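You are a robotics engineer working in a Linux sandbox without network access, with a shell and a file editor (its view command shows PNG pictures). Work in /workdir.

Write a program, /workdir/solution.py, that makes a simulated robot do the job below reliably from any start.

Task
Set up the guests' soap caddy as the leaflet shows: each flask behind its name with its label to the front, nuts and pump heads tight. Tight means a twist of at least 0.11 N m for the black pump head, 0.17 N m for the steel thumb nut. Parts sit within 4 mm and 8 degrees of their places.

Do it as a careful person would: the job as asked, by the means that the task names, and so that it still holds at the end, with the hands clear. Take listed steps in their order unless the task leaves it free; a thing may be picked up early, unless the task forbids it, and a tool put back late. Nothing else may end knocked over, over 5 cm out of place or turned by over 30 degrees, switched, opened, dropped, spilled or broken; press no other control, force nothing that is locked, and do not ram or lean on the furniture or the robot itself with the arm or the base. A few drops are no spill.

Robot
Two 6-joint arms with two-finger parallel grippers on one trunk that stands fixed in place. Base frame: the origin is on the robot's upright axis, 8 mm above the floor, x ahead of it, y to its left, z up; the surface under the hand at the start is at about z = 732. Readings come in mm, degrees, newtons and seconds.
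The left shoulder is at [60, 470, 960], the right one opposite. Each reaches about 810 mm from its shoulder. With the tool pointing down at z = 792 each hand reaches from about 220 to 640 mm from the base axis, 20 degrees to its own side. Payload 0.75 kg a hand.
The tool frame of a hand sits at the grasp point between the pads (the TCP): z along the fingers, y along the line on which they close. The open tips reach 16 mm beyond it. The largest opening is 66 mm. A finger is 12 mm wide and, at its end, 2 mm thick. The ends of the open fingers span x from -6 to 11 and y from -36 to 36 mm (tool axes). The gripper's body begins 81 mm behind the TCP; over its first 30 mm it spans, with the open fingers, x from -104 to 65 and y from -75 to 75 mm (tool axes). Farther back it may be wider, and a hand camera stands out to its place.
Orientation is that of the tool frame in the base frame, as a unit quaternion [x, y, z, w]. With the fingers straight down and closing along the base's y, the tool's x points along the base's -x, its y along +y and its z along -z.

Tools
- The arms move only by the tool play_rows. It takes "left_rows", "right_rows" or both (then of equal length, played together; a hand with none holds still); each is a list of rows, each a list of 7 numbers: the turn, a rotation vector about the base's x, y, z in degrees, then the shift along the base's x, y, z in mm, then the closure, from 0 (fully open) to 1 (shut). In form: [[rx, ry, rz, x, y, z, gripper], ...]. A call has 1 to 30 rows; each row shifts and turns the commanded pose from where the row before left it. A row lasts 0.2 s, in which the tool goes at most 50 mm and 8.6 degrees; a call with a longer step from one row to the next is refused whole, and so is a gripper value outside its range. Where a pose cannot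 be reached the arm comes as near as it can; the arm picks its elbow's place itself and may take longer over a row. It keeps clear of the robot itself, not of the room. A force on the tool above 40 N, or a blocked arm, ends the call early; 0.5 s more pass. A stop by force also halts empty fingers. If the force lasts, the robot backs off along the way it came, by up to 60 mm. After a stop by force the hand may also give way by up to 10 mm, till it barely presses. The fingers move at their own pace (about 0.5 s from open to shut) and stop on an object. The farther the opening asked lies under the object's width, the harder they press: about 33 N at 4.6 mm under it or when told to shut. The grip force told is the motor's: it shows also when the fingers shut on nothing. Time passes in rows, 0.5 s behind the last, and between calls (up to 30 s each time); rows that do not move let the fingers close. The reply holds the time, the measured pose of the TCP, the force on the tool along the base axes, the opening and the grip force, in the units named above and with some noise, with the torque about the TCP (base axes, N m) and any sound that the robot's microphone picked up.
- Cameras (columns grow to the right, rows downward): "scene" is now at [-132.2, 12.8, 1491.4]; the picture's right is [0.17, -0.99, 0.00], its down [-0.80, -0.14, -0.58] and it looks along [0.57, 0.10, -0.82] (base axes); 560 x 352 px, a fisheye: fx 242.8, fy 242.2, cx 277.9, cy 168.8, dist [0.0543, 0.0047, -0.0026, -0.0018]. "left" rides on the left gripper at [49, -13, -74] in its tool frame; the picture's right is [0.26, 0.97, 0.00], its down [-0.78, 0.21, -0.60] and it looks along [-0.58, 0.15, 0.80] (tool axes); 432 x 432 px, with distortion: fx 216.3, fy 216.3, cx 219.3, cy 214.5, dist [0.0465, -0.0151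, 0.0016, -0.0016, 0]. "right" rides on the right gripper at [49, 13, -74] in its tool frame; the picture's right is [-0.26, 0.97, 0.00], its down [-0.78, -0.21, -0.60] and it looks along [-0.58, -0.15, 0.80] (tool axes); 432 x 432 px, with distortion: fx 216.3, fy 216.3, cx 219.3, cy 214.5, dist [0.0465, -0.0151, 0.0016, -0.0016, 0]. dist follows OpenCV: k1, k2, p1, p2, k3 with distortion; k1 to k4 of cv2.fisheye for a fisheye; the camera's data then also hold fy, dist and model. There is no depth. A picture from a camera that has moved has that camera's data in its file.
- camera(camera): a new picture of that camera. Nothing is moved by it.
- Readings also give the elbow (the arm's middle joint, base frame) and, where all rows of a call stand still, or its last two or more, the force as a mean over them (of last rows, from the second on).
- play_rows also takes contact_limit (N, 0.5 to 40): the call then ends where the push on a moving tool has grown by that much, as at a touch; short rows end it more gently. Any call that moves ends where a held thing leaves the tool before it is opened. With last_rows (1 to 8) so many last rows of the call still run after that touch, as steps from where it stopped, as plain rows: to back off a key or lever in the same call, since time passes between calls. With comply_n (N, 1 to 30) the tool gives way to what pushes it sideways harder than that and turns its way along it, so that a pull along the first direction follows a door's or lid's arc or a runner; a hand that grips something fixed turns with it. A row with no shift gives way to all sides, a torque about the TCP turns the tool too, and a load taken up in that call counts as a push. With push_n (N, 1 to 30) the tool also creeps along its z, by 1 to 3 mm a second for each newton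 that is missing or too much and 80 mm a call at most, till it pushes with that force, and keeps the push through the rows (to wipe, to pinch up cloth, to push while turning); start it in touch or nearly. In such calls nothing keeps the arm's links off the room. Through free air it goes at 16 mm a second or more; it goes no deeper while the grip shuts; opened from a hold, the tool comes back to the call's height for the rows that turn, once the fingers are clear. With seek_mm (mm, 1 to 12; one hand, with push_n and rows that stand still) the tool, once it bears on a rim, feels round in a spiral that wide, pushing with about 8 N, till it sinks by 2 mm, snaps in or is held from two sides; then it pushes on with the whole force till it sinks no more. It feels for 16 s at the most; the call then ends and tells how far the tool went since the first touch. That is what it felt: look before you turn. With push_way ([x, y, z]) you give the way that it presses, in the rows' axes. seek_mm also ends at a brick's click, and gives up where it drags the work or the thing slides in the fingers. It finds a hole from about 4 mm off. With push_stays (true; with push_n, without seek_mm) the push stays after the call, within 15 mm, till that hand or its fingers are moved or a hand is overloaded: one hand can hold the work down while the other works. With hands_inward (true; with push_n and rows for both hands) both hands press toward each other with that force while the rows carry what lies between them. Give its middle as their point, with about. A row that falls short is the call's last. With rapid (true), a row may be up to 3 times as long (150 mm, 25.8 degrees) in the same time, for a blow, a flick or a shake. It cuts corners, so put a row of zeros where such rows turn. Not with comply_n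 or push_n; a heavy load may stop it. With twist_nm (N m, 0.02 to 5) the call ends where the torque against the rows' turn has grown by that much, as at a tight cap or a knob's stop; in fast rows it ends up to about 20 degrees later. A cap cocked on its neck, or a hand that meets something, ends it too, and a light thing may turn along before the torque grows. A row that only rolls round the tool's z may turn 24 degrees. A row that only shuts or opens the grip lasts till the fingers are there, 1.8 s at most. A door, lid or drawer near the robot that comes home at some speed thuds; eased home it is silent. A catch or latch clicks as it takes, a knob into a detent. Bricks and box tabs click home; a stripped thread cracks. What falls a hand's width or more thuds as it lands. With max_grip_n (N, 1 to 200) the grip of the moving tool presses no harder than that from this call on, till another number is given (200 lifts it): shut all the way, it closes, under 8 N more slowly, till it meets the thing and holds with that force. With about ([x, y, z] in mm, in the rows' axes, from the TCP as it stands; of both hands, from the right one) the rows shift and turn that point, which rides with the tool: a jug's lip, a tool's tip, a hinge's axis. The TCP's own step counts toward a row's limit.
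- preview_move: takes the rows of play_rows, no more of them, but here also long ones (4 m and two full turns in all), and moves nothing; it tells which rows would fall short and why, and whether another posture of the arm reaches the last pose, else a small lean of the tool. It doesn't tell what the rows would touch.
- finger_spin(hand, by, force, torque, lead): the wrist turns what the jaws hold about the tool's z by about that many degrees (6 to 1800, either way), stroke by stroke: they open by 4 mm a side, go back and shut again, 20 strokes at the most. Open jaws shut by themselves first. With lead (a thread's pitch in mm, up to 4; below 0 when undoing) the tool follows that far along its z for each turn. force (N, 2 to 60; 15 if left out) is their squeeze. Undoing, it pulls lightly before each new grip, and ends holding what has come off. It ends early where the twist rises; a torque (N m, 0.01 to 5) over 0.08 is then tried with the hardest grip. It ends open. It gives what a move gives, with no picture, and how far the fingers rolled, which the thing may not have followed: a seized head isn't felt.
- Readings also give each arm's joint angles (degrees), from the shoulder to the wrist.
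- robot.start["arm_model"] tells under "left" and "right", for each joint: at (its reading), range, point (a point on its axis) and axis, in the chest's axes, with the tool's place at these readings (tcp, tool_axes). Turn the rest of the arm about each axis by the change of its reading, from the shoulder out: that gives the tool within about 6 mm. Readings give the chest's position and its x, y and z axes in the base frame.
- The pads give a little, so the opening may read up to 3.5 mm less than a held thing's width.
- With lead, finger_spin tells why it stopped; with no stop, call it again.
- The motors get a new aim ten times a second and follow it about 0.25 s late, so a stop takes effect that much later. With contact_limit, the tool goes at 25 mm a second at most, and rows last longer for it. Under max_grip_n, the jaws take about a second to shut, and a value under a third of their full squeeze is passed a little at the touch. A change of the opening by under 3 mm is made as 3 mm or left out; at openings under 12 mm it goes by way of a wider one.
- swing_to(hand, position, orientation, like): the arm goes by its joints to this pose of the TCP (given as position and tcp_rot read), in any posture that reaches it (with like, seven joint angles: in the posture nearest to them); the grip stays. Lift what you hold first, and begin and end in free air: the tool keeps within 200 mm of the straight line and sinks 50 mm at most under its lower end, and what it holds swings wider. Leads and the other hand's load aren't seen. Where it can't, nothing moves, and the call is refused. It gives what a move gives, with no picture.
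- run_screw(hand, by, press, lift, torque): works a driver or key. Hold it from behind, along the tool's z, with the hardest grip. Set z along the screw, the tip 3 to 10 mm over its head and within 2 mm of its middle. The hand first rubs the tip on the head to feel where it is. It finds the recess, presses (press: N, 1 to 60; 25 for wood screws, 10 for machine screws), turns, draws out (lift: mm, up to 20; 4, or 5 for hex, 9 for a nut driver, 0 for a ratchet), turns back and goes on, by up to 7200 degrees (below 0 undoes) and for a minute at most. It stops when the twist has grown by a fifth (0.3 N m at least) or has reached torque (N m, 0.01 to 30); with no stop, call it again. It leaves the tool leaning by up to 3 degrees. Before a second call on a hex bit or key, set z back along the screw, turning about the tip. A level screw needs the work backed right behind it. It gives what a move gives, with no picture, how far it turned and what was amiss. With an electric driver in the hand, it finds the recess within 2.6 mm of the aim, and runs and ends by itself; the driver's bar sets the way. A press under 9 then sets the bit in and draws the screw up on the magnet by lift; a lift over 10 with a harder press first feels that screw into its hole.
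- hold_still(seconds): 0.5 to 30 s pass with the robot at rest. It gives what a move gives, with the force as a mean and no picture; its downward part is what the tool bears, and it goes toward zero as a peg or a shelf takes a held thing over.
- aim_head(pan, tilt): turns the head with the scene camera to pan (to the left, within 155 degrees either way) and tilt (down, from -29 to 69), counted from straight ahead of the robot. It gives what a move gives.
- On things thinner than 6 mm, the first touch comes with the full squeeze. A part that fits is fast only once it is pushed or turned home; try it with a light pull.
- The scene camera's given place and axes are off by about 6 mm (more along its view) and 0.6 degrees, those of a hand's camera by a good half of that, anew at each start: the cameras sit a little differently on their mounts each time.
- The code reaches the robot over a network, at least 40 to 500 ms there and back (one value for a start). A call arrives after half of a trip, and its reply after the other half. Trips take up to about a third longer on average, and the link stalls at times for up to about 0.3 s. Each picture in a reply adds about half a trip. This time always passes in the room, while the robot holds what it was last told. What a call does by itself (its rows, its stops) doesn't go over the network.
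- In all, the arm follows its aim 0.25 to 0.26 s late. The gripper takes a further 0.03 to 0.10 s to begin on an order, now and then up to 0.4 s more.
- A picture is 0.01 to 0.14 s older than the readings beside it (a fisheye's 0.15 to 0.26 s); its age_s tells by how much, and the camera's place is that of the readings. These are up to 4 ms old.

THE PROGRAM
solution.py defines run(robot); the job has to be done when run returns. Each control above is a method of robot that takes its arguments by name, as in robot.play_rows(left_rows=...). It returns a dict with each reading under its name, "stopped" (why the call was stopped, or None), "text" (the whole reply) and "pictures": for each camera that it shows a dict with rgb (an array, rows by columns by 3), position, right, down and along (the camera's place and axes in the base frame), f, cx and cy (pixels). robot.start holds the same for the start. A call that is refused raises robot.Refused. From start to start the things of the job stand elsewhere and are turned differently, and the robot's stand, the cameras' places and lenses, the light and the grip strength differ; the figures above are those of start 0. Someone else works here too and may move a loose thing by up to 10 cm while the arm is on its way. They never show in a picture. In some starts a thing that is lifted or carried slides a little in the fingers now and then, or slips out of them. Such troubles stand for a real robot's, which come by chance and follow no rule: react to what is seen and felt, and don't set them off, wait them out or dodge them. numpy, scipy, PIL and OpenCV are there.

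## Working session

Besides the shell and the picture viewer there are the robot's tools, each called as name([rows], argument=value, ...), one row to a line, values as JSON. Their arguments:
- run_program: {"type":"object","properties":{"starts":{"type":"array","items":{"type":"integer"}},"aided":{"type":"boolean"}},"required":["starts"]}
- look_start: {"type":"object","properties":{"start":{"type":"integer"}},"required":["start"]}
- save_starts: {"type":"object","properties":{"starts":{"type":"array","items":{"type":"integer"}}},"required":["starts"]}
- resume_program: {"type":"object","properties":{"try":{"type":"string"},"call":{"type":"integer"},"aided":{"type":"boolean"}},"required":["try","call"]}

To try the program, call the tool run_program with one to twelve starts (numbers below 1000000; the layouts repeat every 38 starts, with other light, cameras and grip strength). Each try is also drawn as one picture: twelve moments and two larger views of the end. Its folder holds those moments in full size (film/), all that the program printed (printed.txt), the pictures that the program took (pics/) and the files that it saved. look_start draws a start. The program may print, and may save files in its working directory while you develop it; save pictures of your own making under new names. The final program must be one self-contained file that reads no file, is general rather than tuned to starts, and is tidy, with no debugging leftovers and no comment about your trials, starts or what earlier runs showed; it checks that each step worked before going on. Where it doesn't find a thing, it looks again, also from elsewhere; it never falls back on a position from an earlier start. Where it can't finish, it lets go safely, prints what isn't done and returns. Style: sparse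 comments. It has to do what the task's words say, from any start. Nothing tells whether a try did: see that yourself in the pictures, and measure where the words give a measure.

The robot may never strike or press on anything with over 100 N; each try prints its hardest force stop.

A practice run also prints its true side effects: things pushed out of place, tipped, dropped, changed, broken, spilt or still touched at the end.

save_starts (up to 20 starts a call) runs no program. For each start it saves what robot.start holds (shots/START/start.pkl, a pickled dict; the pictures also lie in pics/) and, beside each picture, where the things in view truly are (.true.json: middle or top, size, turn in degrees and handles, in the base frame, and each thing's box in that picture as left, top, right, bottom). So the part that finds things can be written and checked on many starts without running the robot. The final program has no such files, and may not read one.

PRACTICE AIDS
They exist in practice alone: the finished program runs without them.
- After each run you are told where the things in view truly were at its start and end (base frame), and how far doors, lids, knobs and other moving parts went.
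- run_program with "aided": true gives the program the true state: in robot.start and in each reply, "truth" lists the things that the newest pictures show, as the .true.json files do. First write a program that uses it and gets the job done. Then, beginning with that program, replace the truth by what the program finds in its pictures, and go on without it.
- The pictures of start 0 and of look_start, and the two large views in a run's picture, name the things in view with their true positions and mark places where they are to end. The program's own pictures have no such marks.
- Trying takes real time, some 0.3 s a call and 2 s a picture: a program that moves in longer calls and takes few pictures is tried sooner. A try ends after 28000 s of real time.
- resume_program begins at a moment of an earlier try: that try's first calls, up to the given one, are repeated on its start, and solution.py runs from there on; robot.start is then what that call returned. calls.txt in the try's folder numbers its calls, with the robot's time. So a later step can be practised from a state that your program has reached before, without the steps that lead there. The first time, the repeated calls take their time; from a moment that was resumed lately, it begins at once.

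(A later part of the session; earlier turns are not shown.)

run_program(starts=[1006,1012,1013,1014,1015,1016,1017,1018,1019,1020,1021,1022])

```text
start 1006: the program ran to its end; ended at 2649 s after 1339 calls; force stops 0; side effects: none; picture: runs/075_start1006/film.png
truly, at the start (base frame, mm): black bottle caddy middle [509.0, 11.0, 804.0], turned -81.0 degrees; steel drip dish middle [476.0, 426.0, 738.0], turned -103.0 degrees; teal shampoo flask middle [534.0, 330.0, 802.0], turned -128.0 degrees; pink conditioner flask middle [560.0, 439.0, 802.0], turned 145.0 degrees; orange shower gel flask middle [584.0, 181.0, 802.0], turned -97.0 degrees; silver lock plate middle [324.0, -25.0, 748.0], turned -122.0 degrees; steel thumb nut middle [461.0, -225.0, 738.0], turned -151.0 degrees; steel thumb nut middle [303.0, -229.0, 738.0], turned -91.0 degrees; black pump head middle [635.0, -236.0, 820.0], turned -106.0 degrees; black pump head middle [617.0, -295.0, 820.0], turned -106.0 degrees; black pump head middle [600.0, -355.0, 820.0], turned -106.0 degrees; grey plate rest middle [324.0, -25.0, 738.0], turned -122.0 degrees
truly, at the end (base frame, mm): black bottle caddy middle [509.0, 3.0, 804.0], turned -84.0 degrees; steel drip dish middle [479.0, -1.0, 748.0], turned 96.0 degrees; teal shampoo flask middle [526.0, 68.0, 812.0], turned -85.0 degrees; pink conditioner flask middle [534.0, 6.0, 812.0], turned -85.0 degrees; orange shower gel flask middle [540.0, -56.0, 812.0], turned -85.0 degrees; silver lock plate middle [533.0, 7.0, 865.0], turned -84.0 degrees; black pump head middle [519.0, 66.0, 844.0], turned -79.0 degrees; black pump head middle [527.0, 5.0, 844.0], turned -87.0 degrees; black pump head middle [533.0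, -56.0, 844.0], turned -87.0 degrees
Setback at the drip dish: the dish is not where it was
The caddy is set up.

start 1012: the program ran to its end; ended at 2571 s after 1135 calls; force stops 0; side effects: none; picture: runs/075_start1012/film.png
truly, at the start (base frame, mm): black bottle caddy middle [383.0, -127.0, 805.0], turned -124.0 degrees; steel drip dish middle [362.0, 254.0, 739.0], turned -94.0 degrees; teal shampoo flask middle [515.0, 119.0, 803.0], turned -76.0 degrees; pink conditioner flask middle [421.0, 390.0, 803.0], turned -112.0 degrees; orange shower gel flask middle [426.0, 136.0, 803.0], turned -140.0 degrees; silver lock plate middle [242.0, -4.0, 749.0], turned -89.0 degrees; steel thumb nut middle [226.0, -222.0, 740.0], turned -125.0 degrees; steel thumb nut middle [301.0, -292.0, 740.0], turned -72.0 degrees; black pump head middle [385.0, -360.0, 821.0], turned -91.0 degrees; black pump head middle [384.0, -422.0, 821.0], turned -91.0 degrees; black pump head middle [382.0, -484.0, 821.0], turned -91.0 degrees; grey plate rest middle [242.0, -4.0, 739.0], turned -89.0 degrees; grey drying stand middle [391.0, -422.0, 789.0], turned -91.0 degrees; soap caddy leaflet middle [717.0, 155.0, 865.0], turned -91.0 degrees
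truly, at the end (base frame, mm): black bottle caddy middle [381.0, -126.0, 805.0], turned -125.0 degrees; steel drip dish middle [355.0, -109.0, 749.0], turned -125.0 degrees; teal shampoo flask middle [437.0, -90.0, 813.0], turned -127.0 degrees; pink conditioner flask middle [402.0, -141.0, 813.0], turned -126.0 degrees; orange shower gel flask middle [366.0, -191.0, 813.0], turned -126.0 degrees; silver lock plate middle [401.0, -140.0, 866.0], turned 55.0 degrees; steel thumb nut middle [338.0, -232.0, 877.0], turned 98.0 degrees; black pump head middle [432.0, -86.0, 845.0], turned -126.0 degrees; black pump head middle [396.0, -136.0, 845.0], turned -128.0 degrees; black pump head middle [361.0, -187.0, 845.0], turned -129.0 degrees; grey drying stand middle [389.0, -422.0, 789.0], turned -91.0 degrees
The caddy is set up.

start 1013: the program ran to its end; ended at 2780 s after 1154 calls; force stops 0; side effects: none; picture: runs/075_start1013/film.png
truly, at the start (base frame, mm): black bottle caddy middle [470.0, 8.0, 821.0], turned -84.0 degrees; steel drip dish middle [294.0, 340.0, 755.0], turned 176.0 degrees; teal shampoo flask middle [451.0, 387.0, 819.0], turned 144.0 degrees; pink conditioner flask middle [371.0, 463.0, 819.0], turned 165.0 degrees; orange shower gel flask middle [482.0, 218.0, 819.0], turned 16.0 degrees; silver lock plate middle [293.0, 57.0, 765.0], turned -75.0 degrees; steel thumb nut middle [269.0, -160.0, 756.0], turned -115.0 degrees; steel thumb nut middle [281.0, -226.0, 756.0], turned -112.0 degrees; black pump head middle [528.0, -193.0, 837.0], turned -57.0 degrees; black pump head middle [562.0, -245.0, 837.0], turned -57.0 degrees; black pump head middle [596.0, -297.0, 837.0], turned -57.0 degrees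; grey plate rest middle [293.0, 57.0, 755.0], turned -75.0 degrees; soap caddy leaflet middle [679.0, 325.0, 881.0], turned -91.0 degrees; grey drying stand middle [568.0, -241.0, 805.0], turned -57.0 degrees
truly, at the end (base frame, mm): black bottle caddy middle [474.0, 11.0, 821.0], turned -88.0 degrees; steel drip dish middle [443.0, 9.0, 765.0], turned -88.0 degrees; teal shampoo flask middle [496.0, 74.0, 829.0], turned -90.0 degrees; pink conditioner flask middle [499.0, 12.0, 829.0], turned -89.0 degrees; orange shower gel flask middle [501.0, -50.0, 829.0], turned -90.0 degrees; silver lock plate middle [499.0, 13.0, 882.0], turned -88.0 degrees; black pump head middle [489.0, 74.0, 861.0], turned -91.0 degrees; black pump head middle [492.0, 11.0, 861.0], turned -85.0 degrees; black pump head middle [494.0, -50.0, 861.0], turned -89.0 degrees
Setback at the left thumb nut: the plate is not where it was
The caddy is set up.

start 1014: the program ran to its end; ended at 1930 s after 1021 calls; force stops 0; side effects: none; picture: runs/075_start1014/film.png
truly, at the start (base frame, mm): black bottle caddy middle [447.0, -48.0, 815.0], turned -117.0 degrees; steel drip dish middle [343.0, 190.0, 749.0], turned -86.0 degrees; teal shampoo flask middle [620.0, 247.0, 813.0], turned 165.0 degrees; pink conditioner flask middle [513.0, 310.0, 813.0], turned 67.0 degrees; orange shower gel flask middle [445.0, 227.0, 813.0], turned 100.0 degrees; silver lock plate middle [283.0, -35.0, 759.0], turned -83.0 degrees; steel thumb nut middle [240.0, -234.0, 750.0], turned -85.0 degrees; steel thumb nut middle [318.0, -329.0, 750.0], turned -78.0 degrees; black pump head middle [523.0, -340.0, 831.0], turned -135.0 degrees; black pump head middle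 [480.0, -384.0, 831.0], turned -135.0 degrees; black pump head middle [436.0, -428.0, 831.0], turned -135.0 degrees; grey plate rest middle [283.0, -35.0, 749.0], turned -83.0 degrees; grey drying stand middle [485.0, -389.0, 799.0], turned -135.0 degrees
truly, at the end (base frame, mm): black bottle caddy middle [451.0, -45.0, 815.0], turned -117.0 degrees; steel drip dish middle [423.0, -32.0, 759.0], turned 62.0 degrees; teal shampoo flask middle [501.0, -1.0, 823.0], turned -117.0 degrees; pink conditioner flask middle [473.0, -57.0, 823.0], turned -118.0 degrees; orange shower gel flask middle [445.0, -112.0, 823.0], turned -117.0 degrees; silver lock plate middle [473.0, -57.0, 876.0], turned 63.0 degrees; black pump head middle [523.0, -340.0, 831.0], turned -135.0 degrees; black pump head middle [480.0, -384.0, 831.0], turned -135.0 degrees; black pump head middle [436.0, -428.0, 831.0], turned -135.0 degrees; grey drying stand middle [485.0, -389.0, 799.0], turned -135.0 degrees
Setback at the left thumb nut: the second nut is not where it was
Setback at the left thumb nut: the first nut is not where it was
Setback at the right thumb nut: the second nut is not where it was
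Setback at the right thumb nut: the second nut is not where it was
Setback at the right thumb nut: the nut or its place is not to be seen
Setback at the right thumb nut: the second nut is not where it was
Setback at the right thumb nut: the nut or its place is not to be seen
Setback at the right thumb nut: no grip takes the second nut to its place
Not done: right thumb nut, pump head on the teal flask, pump head on the pink flask, pump head on the orange flask

start 1015: the program ran to its end; ended at 4931 s after 2506 calls; force stops 0; side effects: none; picture: runs/075_start1015/film.png
truly, at the start (base frame, mm): black bottle caddy middle [545.0, -71.0, 814.0], turned -115.0 degrees; steel drip dish middle [410.0, 388.0, 748.0], turned 106.0 degrees; teal shampoo flask middle [525.0, 347.0, 812.0], turned 173.0 degrees; pink conditioner flask middle [668.0, 323.0, 812.0], turned -104.0 degrees; orange shower gel flask middle [445.0, 182.0, 812.0], turned -112.0 degrees; silver lock plate middle [382.0, 23.0, 758.0], turned -79.0 degrees; steel thumb nut middle [365.0, -166.0, 749.0], turned -69.0 degrees; steel thumb nut middle [329.0, -299.0, 749.0], turned 150.0 degrees; black pump head middle [505.0, -267.0, 830.0], turned -112.0 degrees; black pump head middle [482.0, -324.0, 830.0], turned -112.0 degrees; black pump head middle [459.0, -382.0, 830.0], turned -112.0 degrees; grey drying stand middle [489.0, -327.0, 798.0], turned -112.0 degrees; grey plate rest middle [382.0, 23.0, 748.0], turned -79.0 degrees
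truly, at the end (base frame, mm): black bottle caddy middle [549.0, -67.0, 814.0], turned -118.0 degrees; steel drip dish middle [523.0, -52.0, 758.0], turned -117.0 degrees; teal shampoo flask middle [600.0, -23.0, 822.0], turned -120.0 degrees; pink conditioner flask middle [571.0, -78.0, 822.0], turned -120.0 degrees; orange shower gel flask middle [542.0, -133.0, 822.0], turned -119.0 degrees; silver lock plate middle [571.0, -77.0, 875.0], turned -117.0 degrees; black pump head middle [594.0, -19.0, 854.0], turned -130.0 degrees; black pump head middle [565.0, -75.0, 854.0], turned -118.0 degrees; black pump head middle [536.0, -130.0, 854.0], turned -116.0 degrees; grey drying stand middle [487.0, -326.0, 798.0], turned -112.0 degrees
Setback at the orange flask: stopped in row 12 (left hand): the held thing left the tool; the commanded pose is now the measured one
Setback at the lock plate: the plate does not sit right
Setback at the pump head on the orange flask: the right hand cannot reach so far
Setback at the pump head on the orange flask: the right hand cannot reach so far
The caddy is set up.

start 1016: the program ran to its end; ended at 2299 s after 1119 calls; force stops 0; side effects: none; picture: runs/075_start1016/film.png
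truly, at the start (base frame, mm): black bottle caddy middle [473.0, -38.0, 819.0], turned -106.0 degrees; steel drip dish middle [244.0, 183.0, 753.0], turned -111.0 degrees; teal shampoo flask middle [398.0, 266.0, 817.0], turned -104.0 degrees; pink conditioner flask middle [309.0, 335.0, 817.0], turned 27.0 degrees; orange shower gel flask middle [369.0, 144.0, 817.0], turned -112.0 degrees; silver lock plate middle [299.0, -73.0, 763.0], turned -69.0 degrees; steel thumb nut middle [407.0, -259.0, 754.0], turned -160.0 degrees; steel thumb nut middle [346.0, -349.0, 754.0], turned -55.0 degrees; black pump head middle [526.0, -270.0, 835.0], turned -79.0 degrees; black pump head middle [539.0, -331.0, 835.0], turned -79.0 degrees; black pump head middle [551.0, -391.0, 835.0], turned -79.0 degrees; grey plate rest middle [299.0, -73.0, 753.0], turned -69.0 degrees; grey drying stand middle [546.0, -329.0, 803.0], turned -79.0 degrees; soap caddy leaflet middle [564.0, 357.0, 879.0], turned -79.0 degrees
truly, at the end (base frame, mm): black bottle caddy middle [475.0, -40.0, 819.0], turned -109.0 degrees; steel drip dish middle [445.0, -31.0, 763.0], turned -109.0 degrees; teal shampoo flask middle [519.0, 11.0, 827.0], turned -110.0 degrees; pink conditioner flask middle [499.0, -49.0, 827.0], turned -111.0 degrees; orange shower gel flask middle [478.0, -107.0, 827.0], turned -110.0 degrees; silver lock plate middle [498.0, -49.0, 880.0], turned 71.0 degrees; black pump head middle [512.0, 13.0, 859.0], turned -108.0 degrees; black pump head middle [492.0, -46.0, 859.0], turned -111.0 degrees; black pump head middle [471.0, -105.0, 859.0], turned -109.0 degrees; soap caddy leaflet middle [564.0, 357.0, 879.0], turned -79.0 degrees; grey drying stand middle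 [546.0, -330.0, 803.0], turned -79.0 degrees
The caddy is set up.

start 1017: the program ran to its end; ended at 2653 s after 1483 calls; force stops 0; side effects: none; picture: runs/075_start1017/film.png
truly, at the start (base frame, mm): black bottle caddy middle [493.0, 64.0, 822.0], turned -81.0 degrees; steel drip dish middle [536.0, 377.0, 756.0], turned 109.0 degrees; teal shampoo flask middle [387.0, 321.0, 820.0], turned 121.0 degrees; pink conditioner flask middle [346.0, 473.0, 820.0], turned 144.0 degrees; orange shower gel flask middle [442.0, 248.0, 820.0], turned -57.0 degrees; silver lock plate middle [330.0, 27.0, 766.0], turned -79.0 degrees; steel thumb nut middle [470.0, -177.0, 757.0], turned 149.0 degrees; steel thumb nut middle [324.0, -210.0, 757.0], turned -107.0 degrees; black pump head middle [567.0, -201.0, 838.0], turned -86.0 degrees; black pump head middle [571.0, -263.0, 838.0], turned -86.0 degrees; black pump head middle [575.0, -325.0, 838.0], turned -86.0 degrees; grey drying stand middle [578.0, -263.0, 806.0], turned -86.0 degrees; grey plate rest middle [330.0, 27.0, 756.0], turned -79.0 degrees; soap caddy leaflet middle [733.0, 399.0, 882.0], turned -88.0 degrees
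truly, at the end (base frame, mm): black bottle caddy middle [488.0, 58.0, 822.0], turned -86.0 degrees; steel drip dish middle [458.0, 55.0, 766.0], turned -86.0 degrees; teal shampoo flask middle [508.0, 122.0, 830.0], turned -88.0 degrees; pink conditioner flask middle [513.0, 60.0, 830.0], turned -88.0 degrees; orange shower gel flask middle [517.0, -1.0, 830.0], turned -87.0 degrees; silver lock plate middle [512.0, 60.0, 883.0], turned -86.0 degrees; black pump head middle [501.0, 123.0, 862.0], turned -92.0 degrees; black pump head middle [506.0, 60.0, 862.0], turned -90.0 degrees; black pump head middle [510.0, -1.0, 862.0], turned -89.0 degrees
Setback at the pink flask: the pink flask did not come along
The caddy is set up.

start 1018: the program ran to its end; ended at 2839 s after 1572 calls; force stops 0; side effects: none; picture: runs/075_start1018/film.png
truly, at the start (base frame, mm): black bottle caddy middle [511.0, -69.0, 817.0], turned -63.0 degrees; steel drip dish middle [394.0, 323.0, 751.0], turned -56.0 degrees; teal shampoo flask middle [648.0, 143.0, 815.0], turned -83.0 degrees; pink conditioner flask middle [630.0, 396.0, 815.0], turned 74.0 degrees; orange shower gel flask middle [504.0, 179.0, 815.0], turned -90.0 degrees; silver lock plate middle [355.0, -118.0, 761.0], turned -92.0 degrees; steel thumb nut middle [341.0, -282.0, 751.0], turned -50.0 degrees; black pump head middle [583.0, -291.0, 833.0], turned -64.0 degrees; black pump head middle [610.0, -347.0, 833.0], turned -64.0 degrees; black pump head middle [637.0, -403.0, 833.0], turned -64.0 degrees; red rubber buffer middle [362.0, 955.0, 753.0], turned -91.0 degrees; red rubber buffer middle [432.0, 954.0, 753.0], turned -91.0 degrees; brass pressure block middle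 [433.0, 1024.0, 767.0], turned -91.0 degrees; wooden bearing block middle [363.0, 1025.0, 754.0], turned -91.0 degrees
truly, at the end (base frame, mm): black bottle caddy middle [504.0, -74.0, 817.0], turned -64.0 degrees; steel drip dish middle [476.0, -86.0, 761.0], turned -64.0 degrees; teal shampoo flask middle [500.0, -8.0, 825.0], turned -65.0 degrees; pink conditioner flask middle [526.0, -63.0, 825.0], turned -66.0 degrees; orange shower gel flask middle [553.0, -119.0, 825.0], turned -65.0 degrees; silver lock plate middle [526.0, -62.0, 878.0], turned -64.0 degrees; black pump head middle [493.0, -11.0, 857.0], turned -64.0 degrees; black pump head middle [520.0, -67.0, 857.0], turned -59.0 degrees; black pump head middle [546.0, -122.0, 857.0], turned -67.0 degrees
Setback at the right thumb nut: the first nut has not taken on its thread
Setback at the pump head on the pink flask: the right hand cannot reach so far
The caddy is set up.

start 1019: the program ran to its end; ended at 2296 s after 1175 calls; force stops 0; side effects: none; picture: runs/075_start1019/film.png
truly, at the start (base frame, mm): black bottle caddy middle [405.0, 79.0, 816.0], turned -100.0 degrees; steel drip dish middle [546.0, 174.0, 750.0], turned 100.0 degrees; teal shampoo flask middle [361.0, 287.0, 814.0], turned -124.0 degrees; pink conditioner flask middle [564.0, 343.0, 814.0], turned 67.0 degrees; orange shower gel flask middle [465.0, 326.0, 814.0], turned -98.0 degrees; silver lock plate middle [253.0, 46.0, 760.0], turned -77.0 degrees; steel thumb nut middle [306.0, -158.0, 750.0], turned -87.0 degrees; steel thumb nut middle [382.0, -128.0, 750.0], turned -129.0 degrees; black pump head middle [506.0, -143.0, 832.0], turned -116.0 degrees; black pump head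 middle [479.0, -199.0, 832.0], turned -116.0 degrees; black pump head middle [453.0, -255.0, 832.0], turned -116.0 degrees; grey plate rest middle [253.0, 46.0, 750.0], turned -77.0 degrees; grey drying stand middle [486.0, -202.0, 800.0], turned -116.0 degrees; soap caddy leaflet middle [717.0, 325.0, 875.0], turned -93.0 degrees
truly, at the end (base frame, mm): black bottle caddy middle [406.0, 77.0, 816.0], turned -103.0 degrees; steel drip dish middle [377.0, 83.0, 760.0], turned -103.0 degrees; teal shampoo flask middle [445.0, 132.0, 824.0], turned -106.0 degrees; pink conditioner flask middle [431.0, 72.0, 824.0], turned -105.0 degrees; orange shower gel flask middle [417.0, 11.0, 824.0], turned -105.0 degrees; silver lock plate middle [431.0, 72.0, 877.0], turned 77.0 degrees; black pump head middle [438.0, 134.0, 856.0], turned -105.0 degrees; black pump head middle [424.0, 73.0, 856.0], turned -104.0 degrees; black pump head middle [410.0, 13.0, 856.0], turned -105.0 degrees; grey drying stand middle [487.0, -200.0, 800.0], turned -116.0 degrees
The caddy is set up.

start 1020: the program ran to its end; ended at 2304 s after 1230 calls; force stops 0; side effects: none; picture: runs/075_start1020/film.png
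truly, at the start (base frame, mm): black bottle caddy middle [416.0, 41.0, 803.0], turned -99.0 degrees; steel drip dish middle [259.0, 345.0, 737.0], turned -127.0 degrees; teal shampoo flask middle [318.0, 212.0, 801.0], turned 147.0 degrees; pink conditioner flask middle [470.0, 405.0, 801.0], turned -17.0 degrees; orange shower gel flask middle [534.0, 231.0, 801.0], turned -46.0 degrees; silver lock plate middle [244.0, 31.0, 747.0], turned -69.0 degrees; steel thumb nut middle [377.0, -166.0, 738.0], turned 29.0 degrees; steel thumb nut middle [262.0, -237.0, 738.0], turned -79.0 degrees; black pump head middle [536.0, -168.0, 819.0], turned -86.0 degrees; black pump head middle [540.0, -230.0, 819.0], turned -86.0 degrees; black pump head middle [529.0, -316.0, 743.0], turned -88.0 degrees; grey drying stand middle [547.0, -230.0, 787.0], turned -86.0 degrees; grey plate rest middle [244.0, 31.0, 737.0], turned -69.0 degrees
truly, at the end (base frame, mm): black bottle caddy middle [419.0, 41.0, 803.0], turned -100.0 degrees; steel drip dish middle [389.0, 45.0, 747.0], turned 80.0 degrees; teal shampoo flask middle [454.0, 97.0, 811.0], turned -102.0 degrees; pink conditioner flask middle [443.0, 36.0, 811.0], turned -102.0 degrees; orange shower gel flask middle [432.0, -25.0, 811.0], turned -102.0 degrees; silver lock plate middle [444.0, 35.0, 864.0], turned -100.0 degrees; black pump head middle [447.0, 99.0, 843.0], turned -103.0 degrees; black pump head middle [436.0, 38.0, 843.0], turned -102.0 degrees; black pump head middle [425.0, -23.0, 843.0], turned -103.0 degrees
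Setback at the drip dish: the dish is not where it was
Setback at the left thumb nut: the first nut did not come along
The caddy is set up.

start 1021: the program ran to its end; ended at 2133 s after 1017 calls; force stops 0; side effects: none; picture: runs/075_start1021/film.png
truly, at the start (base frame, mm): black bottle caddy middle [342.0, -9.0, 809.0], turned -91.0 degrees; steel drip dish middle [469.0, 21.0, 743.0], turned -114.0 degrees; teal shampoo flask middle [306.0, 337.0, 807.0], turned 30.0 degrees; pink conditioner flask middle [369.0, 459.0, 807.0], turned -35.0 degrees; orange shower gel flask middle [378.0, 179.0, 807.0], turned -104.0 degrees; silver lock plate middle [197.0, -15.0, 753.0], turned -75.0 degrees; steel thumb nut middle [385.0, -185.0, 743.0], turned 129.0 degrees; steel thumb nut middle [305.0, -299.0, 743.0], turned -11.0 degrees; black pump head middle [373.0, -273.0, 825.0], turned -82.0 degrees; black pump head middle [382.0, -335.0, 825.0], turned -82.0 degrees; black pump head middle [391.0, -396.0, 825.0], turned -82.0 degrees; grey plate rest middle [197.0, -15.0, 743.0], turned -75.0 degrees; grey drying stand middle [389.0, -334.0, 793.0], turned -82.0 degrees; soap caddy leaflet middle [581.0, 362.0, 868.0], turned -97.0 degrees
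truly, at the end (base frame, mm): black bottle caddy middle [345.0, -8.0, 809.0], turned -90.0 degrees; steel drip dish middle [315.0, -9.0, 753.0], turned -90.0 degrees; teal shampoo flask middle [370.0, 54.0, 817.0], turned -92.0 degrees; pink conditioner flask middle [370.0, -8.0, 817.0], turned -93.0 degrees; orange shower gel flask middle [370.0, -70.0, 817.0], turned -91.0 degrees; silver lock plate middle [369.0, -7.0, 870.0], turned 90.0 degrees; steel thumb nut middle [370.0, 104.0, 880.0], turned 25.0 degrees; steel thumb nut middle [369.0, -120.0, 880.0], turned -20.0 degrees; black pump head middle [363.0, 54.0, 849.0], turned -92.0 degrees; black pump head middle [363.0, -8.0, 849.0], turned -91.0 degrees; black pump head middle [362.0, -71.0, 849.0], turned -86.0 degrees; grey drying stand middle [387.0, -335.0, 793.0], turned -83.0 degrees; soap caddy leaflet middle [581.0, 362.0, 868.0], turned -97.0 degrees
The caddy is set up.

start 1022: the program ran to its end; ended at 2590 s after 1156 calls; force stops 0; side effects: none; picture: runs/075_start1022/film.png
truly, at the start (base frame, mm): black bottle caddy middle [417.0, 27.0, 821.0], turned -89.0 degrees; steel drip dish middle [554.0, 308.0, 755.0], turned 65.0 degrees; teal shampoo flask middle [431.0, 327.0, 819.0], turned -109.0 degrees; pink conditioner flask middle [524.0, 449.0, 819.0], turned -116.0 degrees; orange shower gel flask middle [331.0, 259.0, 819.0], turned 41.0 degrees; silver lock plate middle [239.0, 15.0, 765.0], turned -93.0 degrees; steel thumb nut middle [443.0, -138.0, 756.0], turned -40.0 degrees; steel thumb nut middle [348.0, -292.0, 756.0], turned -5.0 degrees; black pump head middle [426.0, -209.0, 837.0], turned -86.0 degrees; black pump head middle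 [430.0, -271.0, 837.0], turned -86.0 degrees; black pump head middle [435.0, -333.0, 837.0], turned -86.0 degrees; grey drying stand middle [437.0, -271.0, 805.0], turned -86.0 degrees; grey plate rest middle [239.0, 15.0, 755.0], turned -93.0 degrees; soap caddy leaflet middle [742.0, 339.0, 881.0], turned -96.0 degrees
truly, at the end (base frame, mm): black bottle caddy middle [419.0, 20.0, 821.0], turned -90.0 degrees; steel drip dish middle [389.0, 20.0, 765.0], turned -90.0 degrees; teal shampoo flask middle [444.0, 82.0, 829.0], turned -92.0 degrees; pink conditioner flask middle [444.0, 20.0, 829.0], turned -91.0 degrees; orange shower gel flask middle [444.0, -42.0, 829.0], turned -91.0 degrees; silver lock plate middle [444.0, 21.0, 882.0], turned 89.0 degrees; black pump head middle [437.0, 82.0, 861.0], turned -91.0 degrees; black pump head middle [437.0, 21.0, 861.0], turned -94.0 degrees; black pump head middle [437.0, -42.0, 861.0], turned -91.0 degrees; grey drying stand middle [437.0, -271.0, 805.0], turned -86.0 degrees
The caddy is set up.
```

```bash
cd /workdir && ls runs/075_start1014/film | head -20; ls runs/075_start1014/pics | wc -l; cat dev/raw.py
```

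```text
00_0s.png
01_50s.png
02_136s.png
03_227s.png
04_361s.png
05_552s.png
06_721s.png
07_903s.png
08_1117s.png
09_1375s.png
10_1692s.png
11_1930s.png
480
from core import *
d=rundir(sys.argv[1]); ims=[]; sz=int(sys.argv[3]) if len(sys.argv)>3 else 400
for n in eval(sys.argv[2]):
    f=glob.glob(f'{d}/pics/{n:03d}_*.png')[0]; im=cv2.imread(f); im=(255*(im/255.)**.6).astype(np.uint8)
    if 'scene' not in f: im=im[::-1,::-1]
    im=cv2.resize(im,(sz,sz)); cv2.putText(im,os.path.basename(f),(3,14),0,.45,(0,255,255),1); ims.append(im)
montage(ims,int(sys.argv[4]) if len(sys.argv)>4 else 4)
```

View /workdir/runs/075_start1014/film.png

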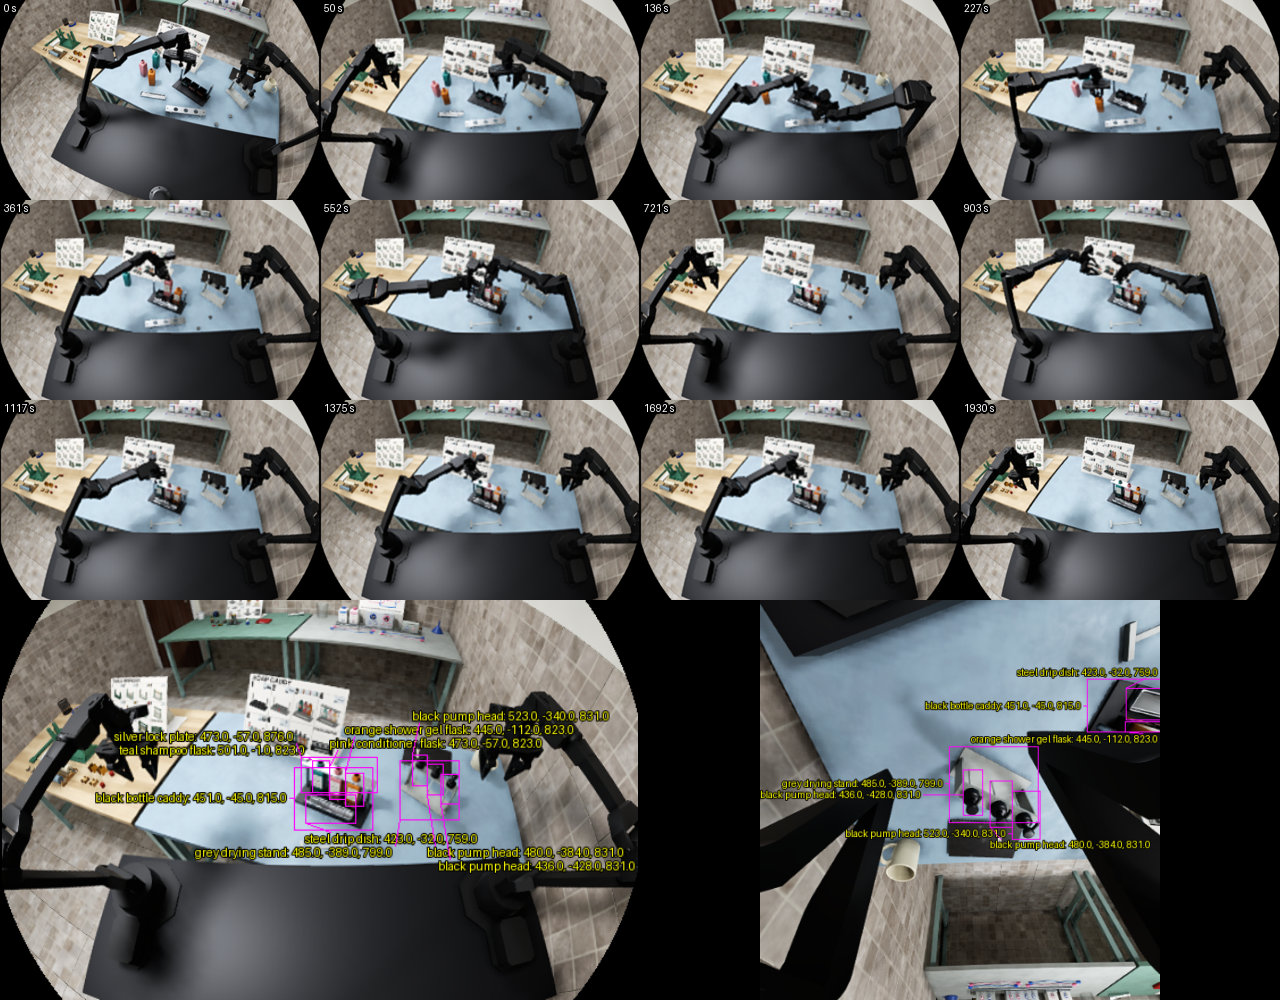

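```bash
cd /workdir && grep -n camera runs/075_start1014/calls.txt | awk '{print NR, $2}' | awk '$2>480 && $2<1150' | tr '\n' ';' | cut -c1-2500; echo; ls runs/075_start1014/pics | grep png | sed -n '70,240p' | tr '\n' ' ' | sed 's/.png//g'
```

```text
78 489.6;79 494.3;80 497.8;81 503.8;82 519.9;83 520.4;84 523.7;85 524.2;86 524.8;87 525.3;88 572.5;89 584.5;90 590.2;91 598.7;92 600.4;93 611.3;94 617.1;95 620.4;96 622.7;97 626.6;98 630.8;99 637.2;100 640.5;101 642.7;102 646.7;103 650.5;104 662.9;105 664.7;106 669.2;107 681.2;108 686.0;109 689.0;110 691.9;111 696.1;112 701.1;113 706.8;114 709.9;115 712.7;116 716.2;117 721.3;118 733.5;119 746.2;120 752.5;121 755.8;122 758.7;123 762.8;124 767.5;125 774.7;126 777.8;127 780.5;128 784.4;129 789.0;130 799.4;131 811.0;132 816.8;133 820.0;134 822.3;135 826.2;136 830.2;137 837.0;138 840.3;139 842.6;140 846.5;141 850.5;142 864.1;143 866.1;144 867.8;145 873.7;146 889.2;147 889.6;148 891.7;149 892.2;150 894.2;151 894.7;152 906.0;153 906.4;154 916.0;155 919.5;156 937.7;157 975.8;158 1010.9;159 1037.7;160 1055.5;161 1081.5;162 1116.9;163 1135.2;

147_right 149_right 151_right 159_right 164_right 165_left 167_right 168_left 170_right 171_left 187_right 188_left 192_left 193_right 197_left 201_left 204_left 206_left 214_left 220_left 221_right 226_left 227_right 232_left 233_right 245_left 246_right 251_left 252_right 255_left 258_left 261_left 263_left 267_left 272_left 273_right 275_left 276_right 279_left 280_right 294_left 295_right 299_left 300_right 304_right 308_right 312_right 316_right 321_right 322_left 326_right 327_left 328_right 329_left 355_left 360_right 363_right 366_right 368_right 373_scene 376_left 378_left 380_left 382_left 384_left 387_right 389_right 391_right 394_right 396_right 399_right 401_right 405_right 412_scene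 415_left 417_left 419_left 421_left 423_left 426_right 428_right 430_right 432_right 435_right 438_right 444_scene 447_left 449_left 451_left 453_left 455_left 458_right 460_right 462_right 464_right 467_right 470_right 476_scene 479_left 481_left 483_left 485_left 487_left 490_right 492_right 494_right 496_right 498_right 502_right 504_right 506_right 510_right 515_right 516_left 518_right 519_left 521_right 522_left 532_right 533_left 537_right 539_right 546_left 561_left 578_left 588_left 595_left 607_left 624_left 632_left 645_left 658_left 672_left 686_left 700_left 712_left 720_left 727_left 734_left 746_left 756_left 767_left 776_left 785_left 792_left 800_left 810_left 818_left 825_left 833_left 840_left 848_left 859_left 869_left 878_left 885_left 892_left 900_left 907_left 914_left 927_left 934_left 941_left 949_left 959_left 967_left 977_left 985_left 992_left 993_right 997_scene 
```

```bash
cd /workdir/dev && python3 raw.py 075_start1014 "[360,363,366,368,389,391,399,401,405,428,430,438,460,462,470,502]" 400 4
```

```text
(no output)
```

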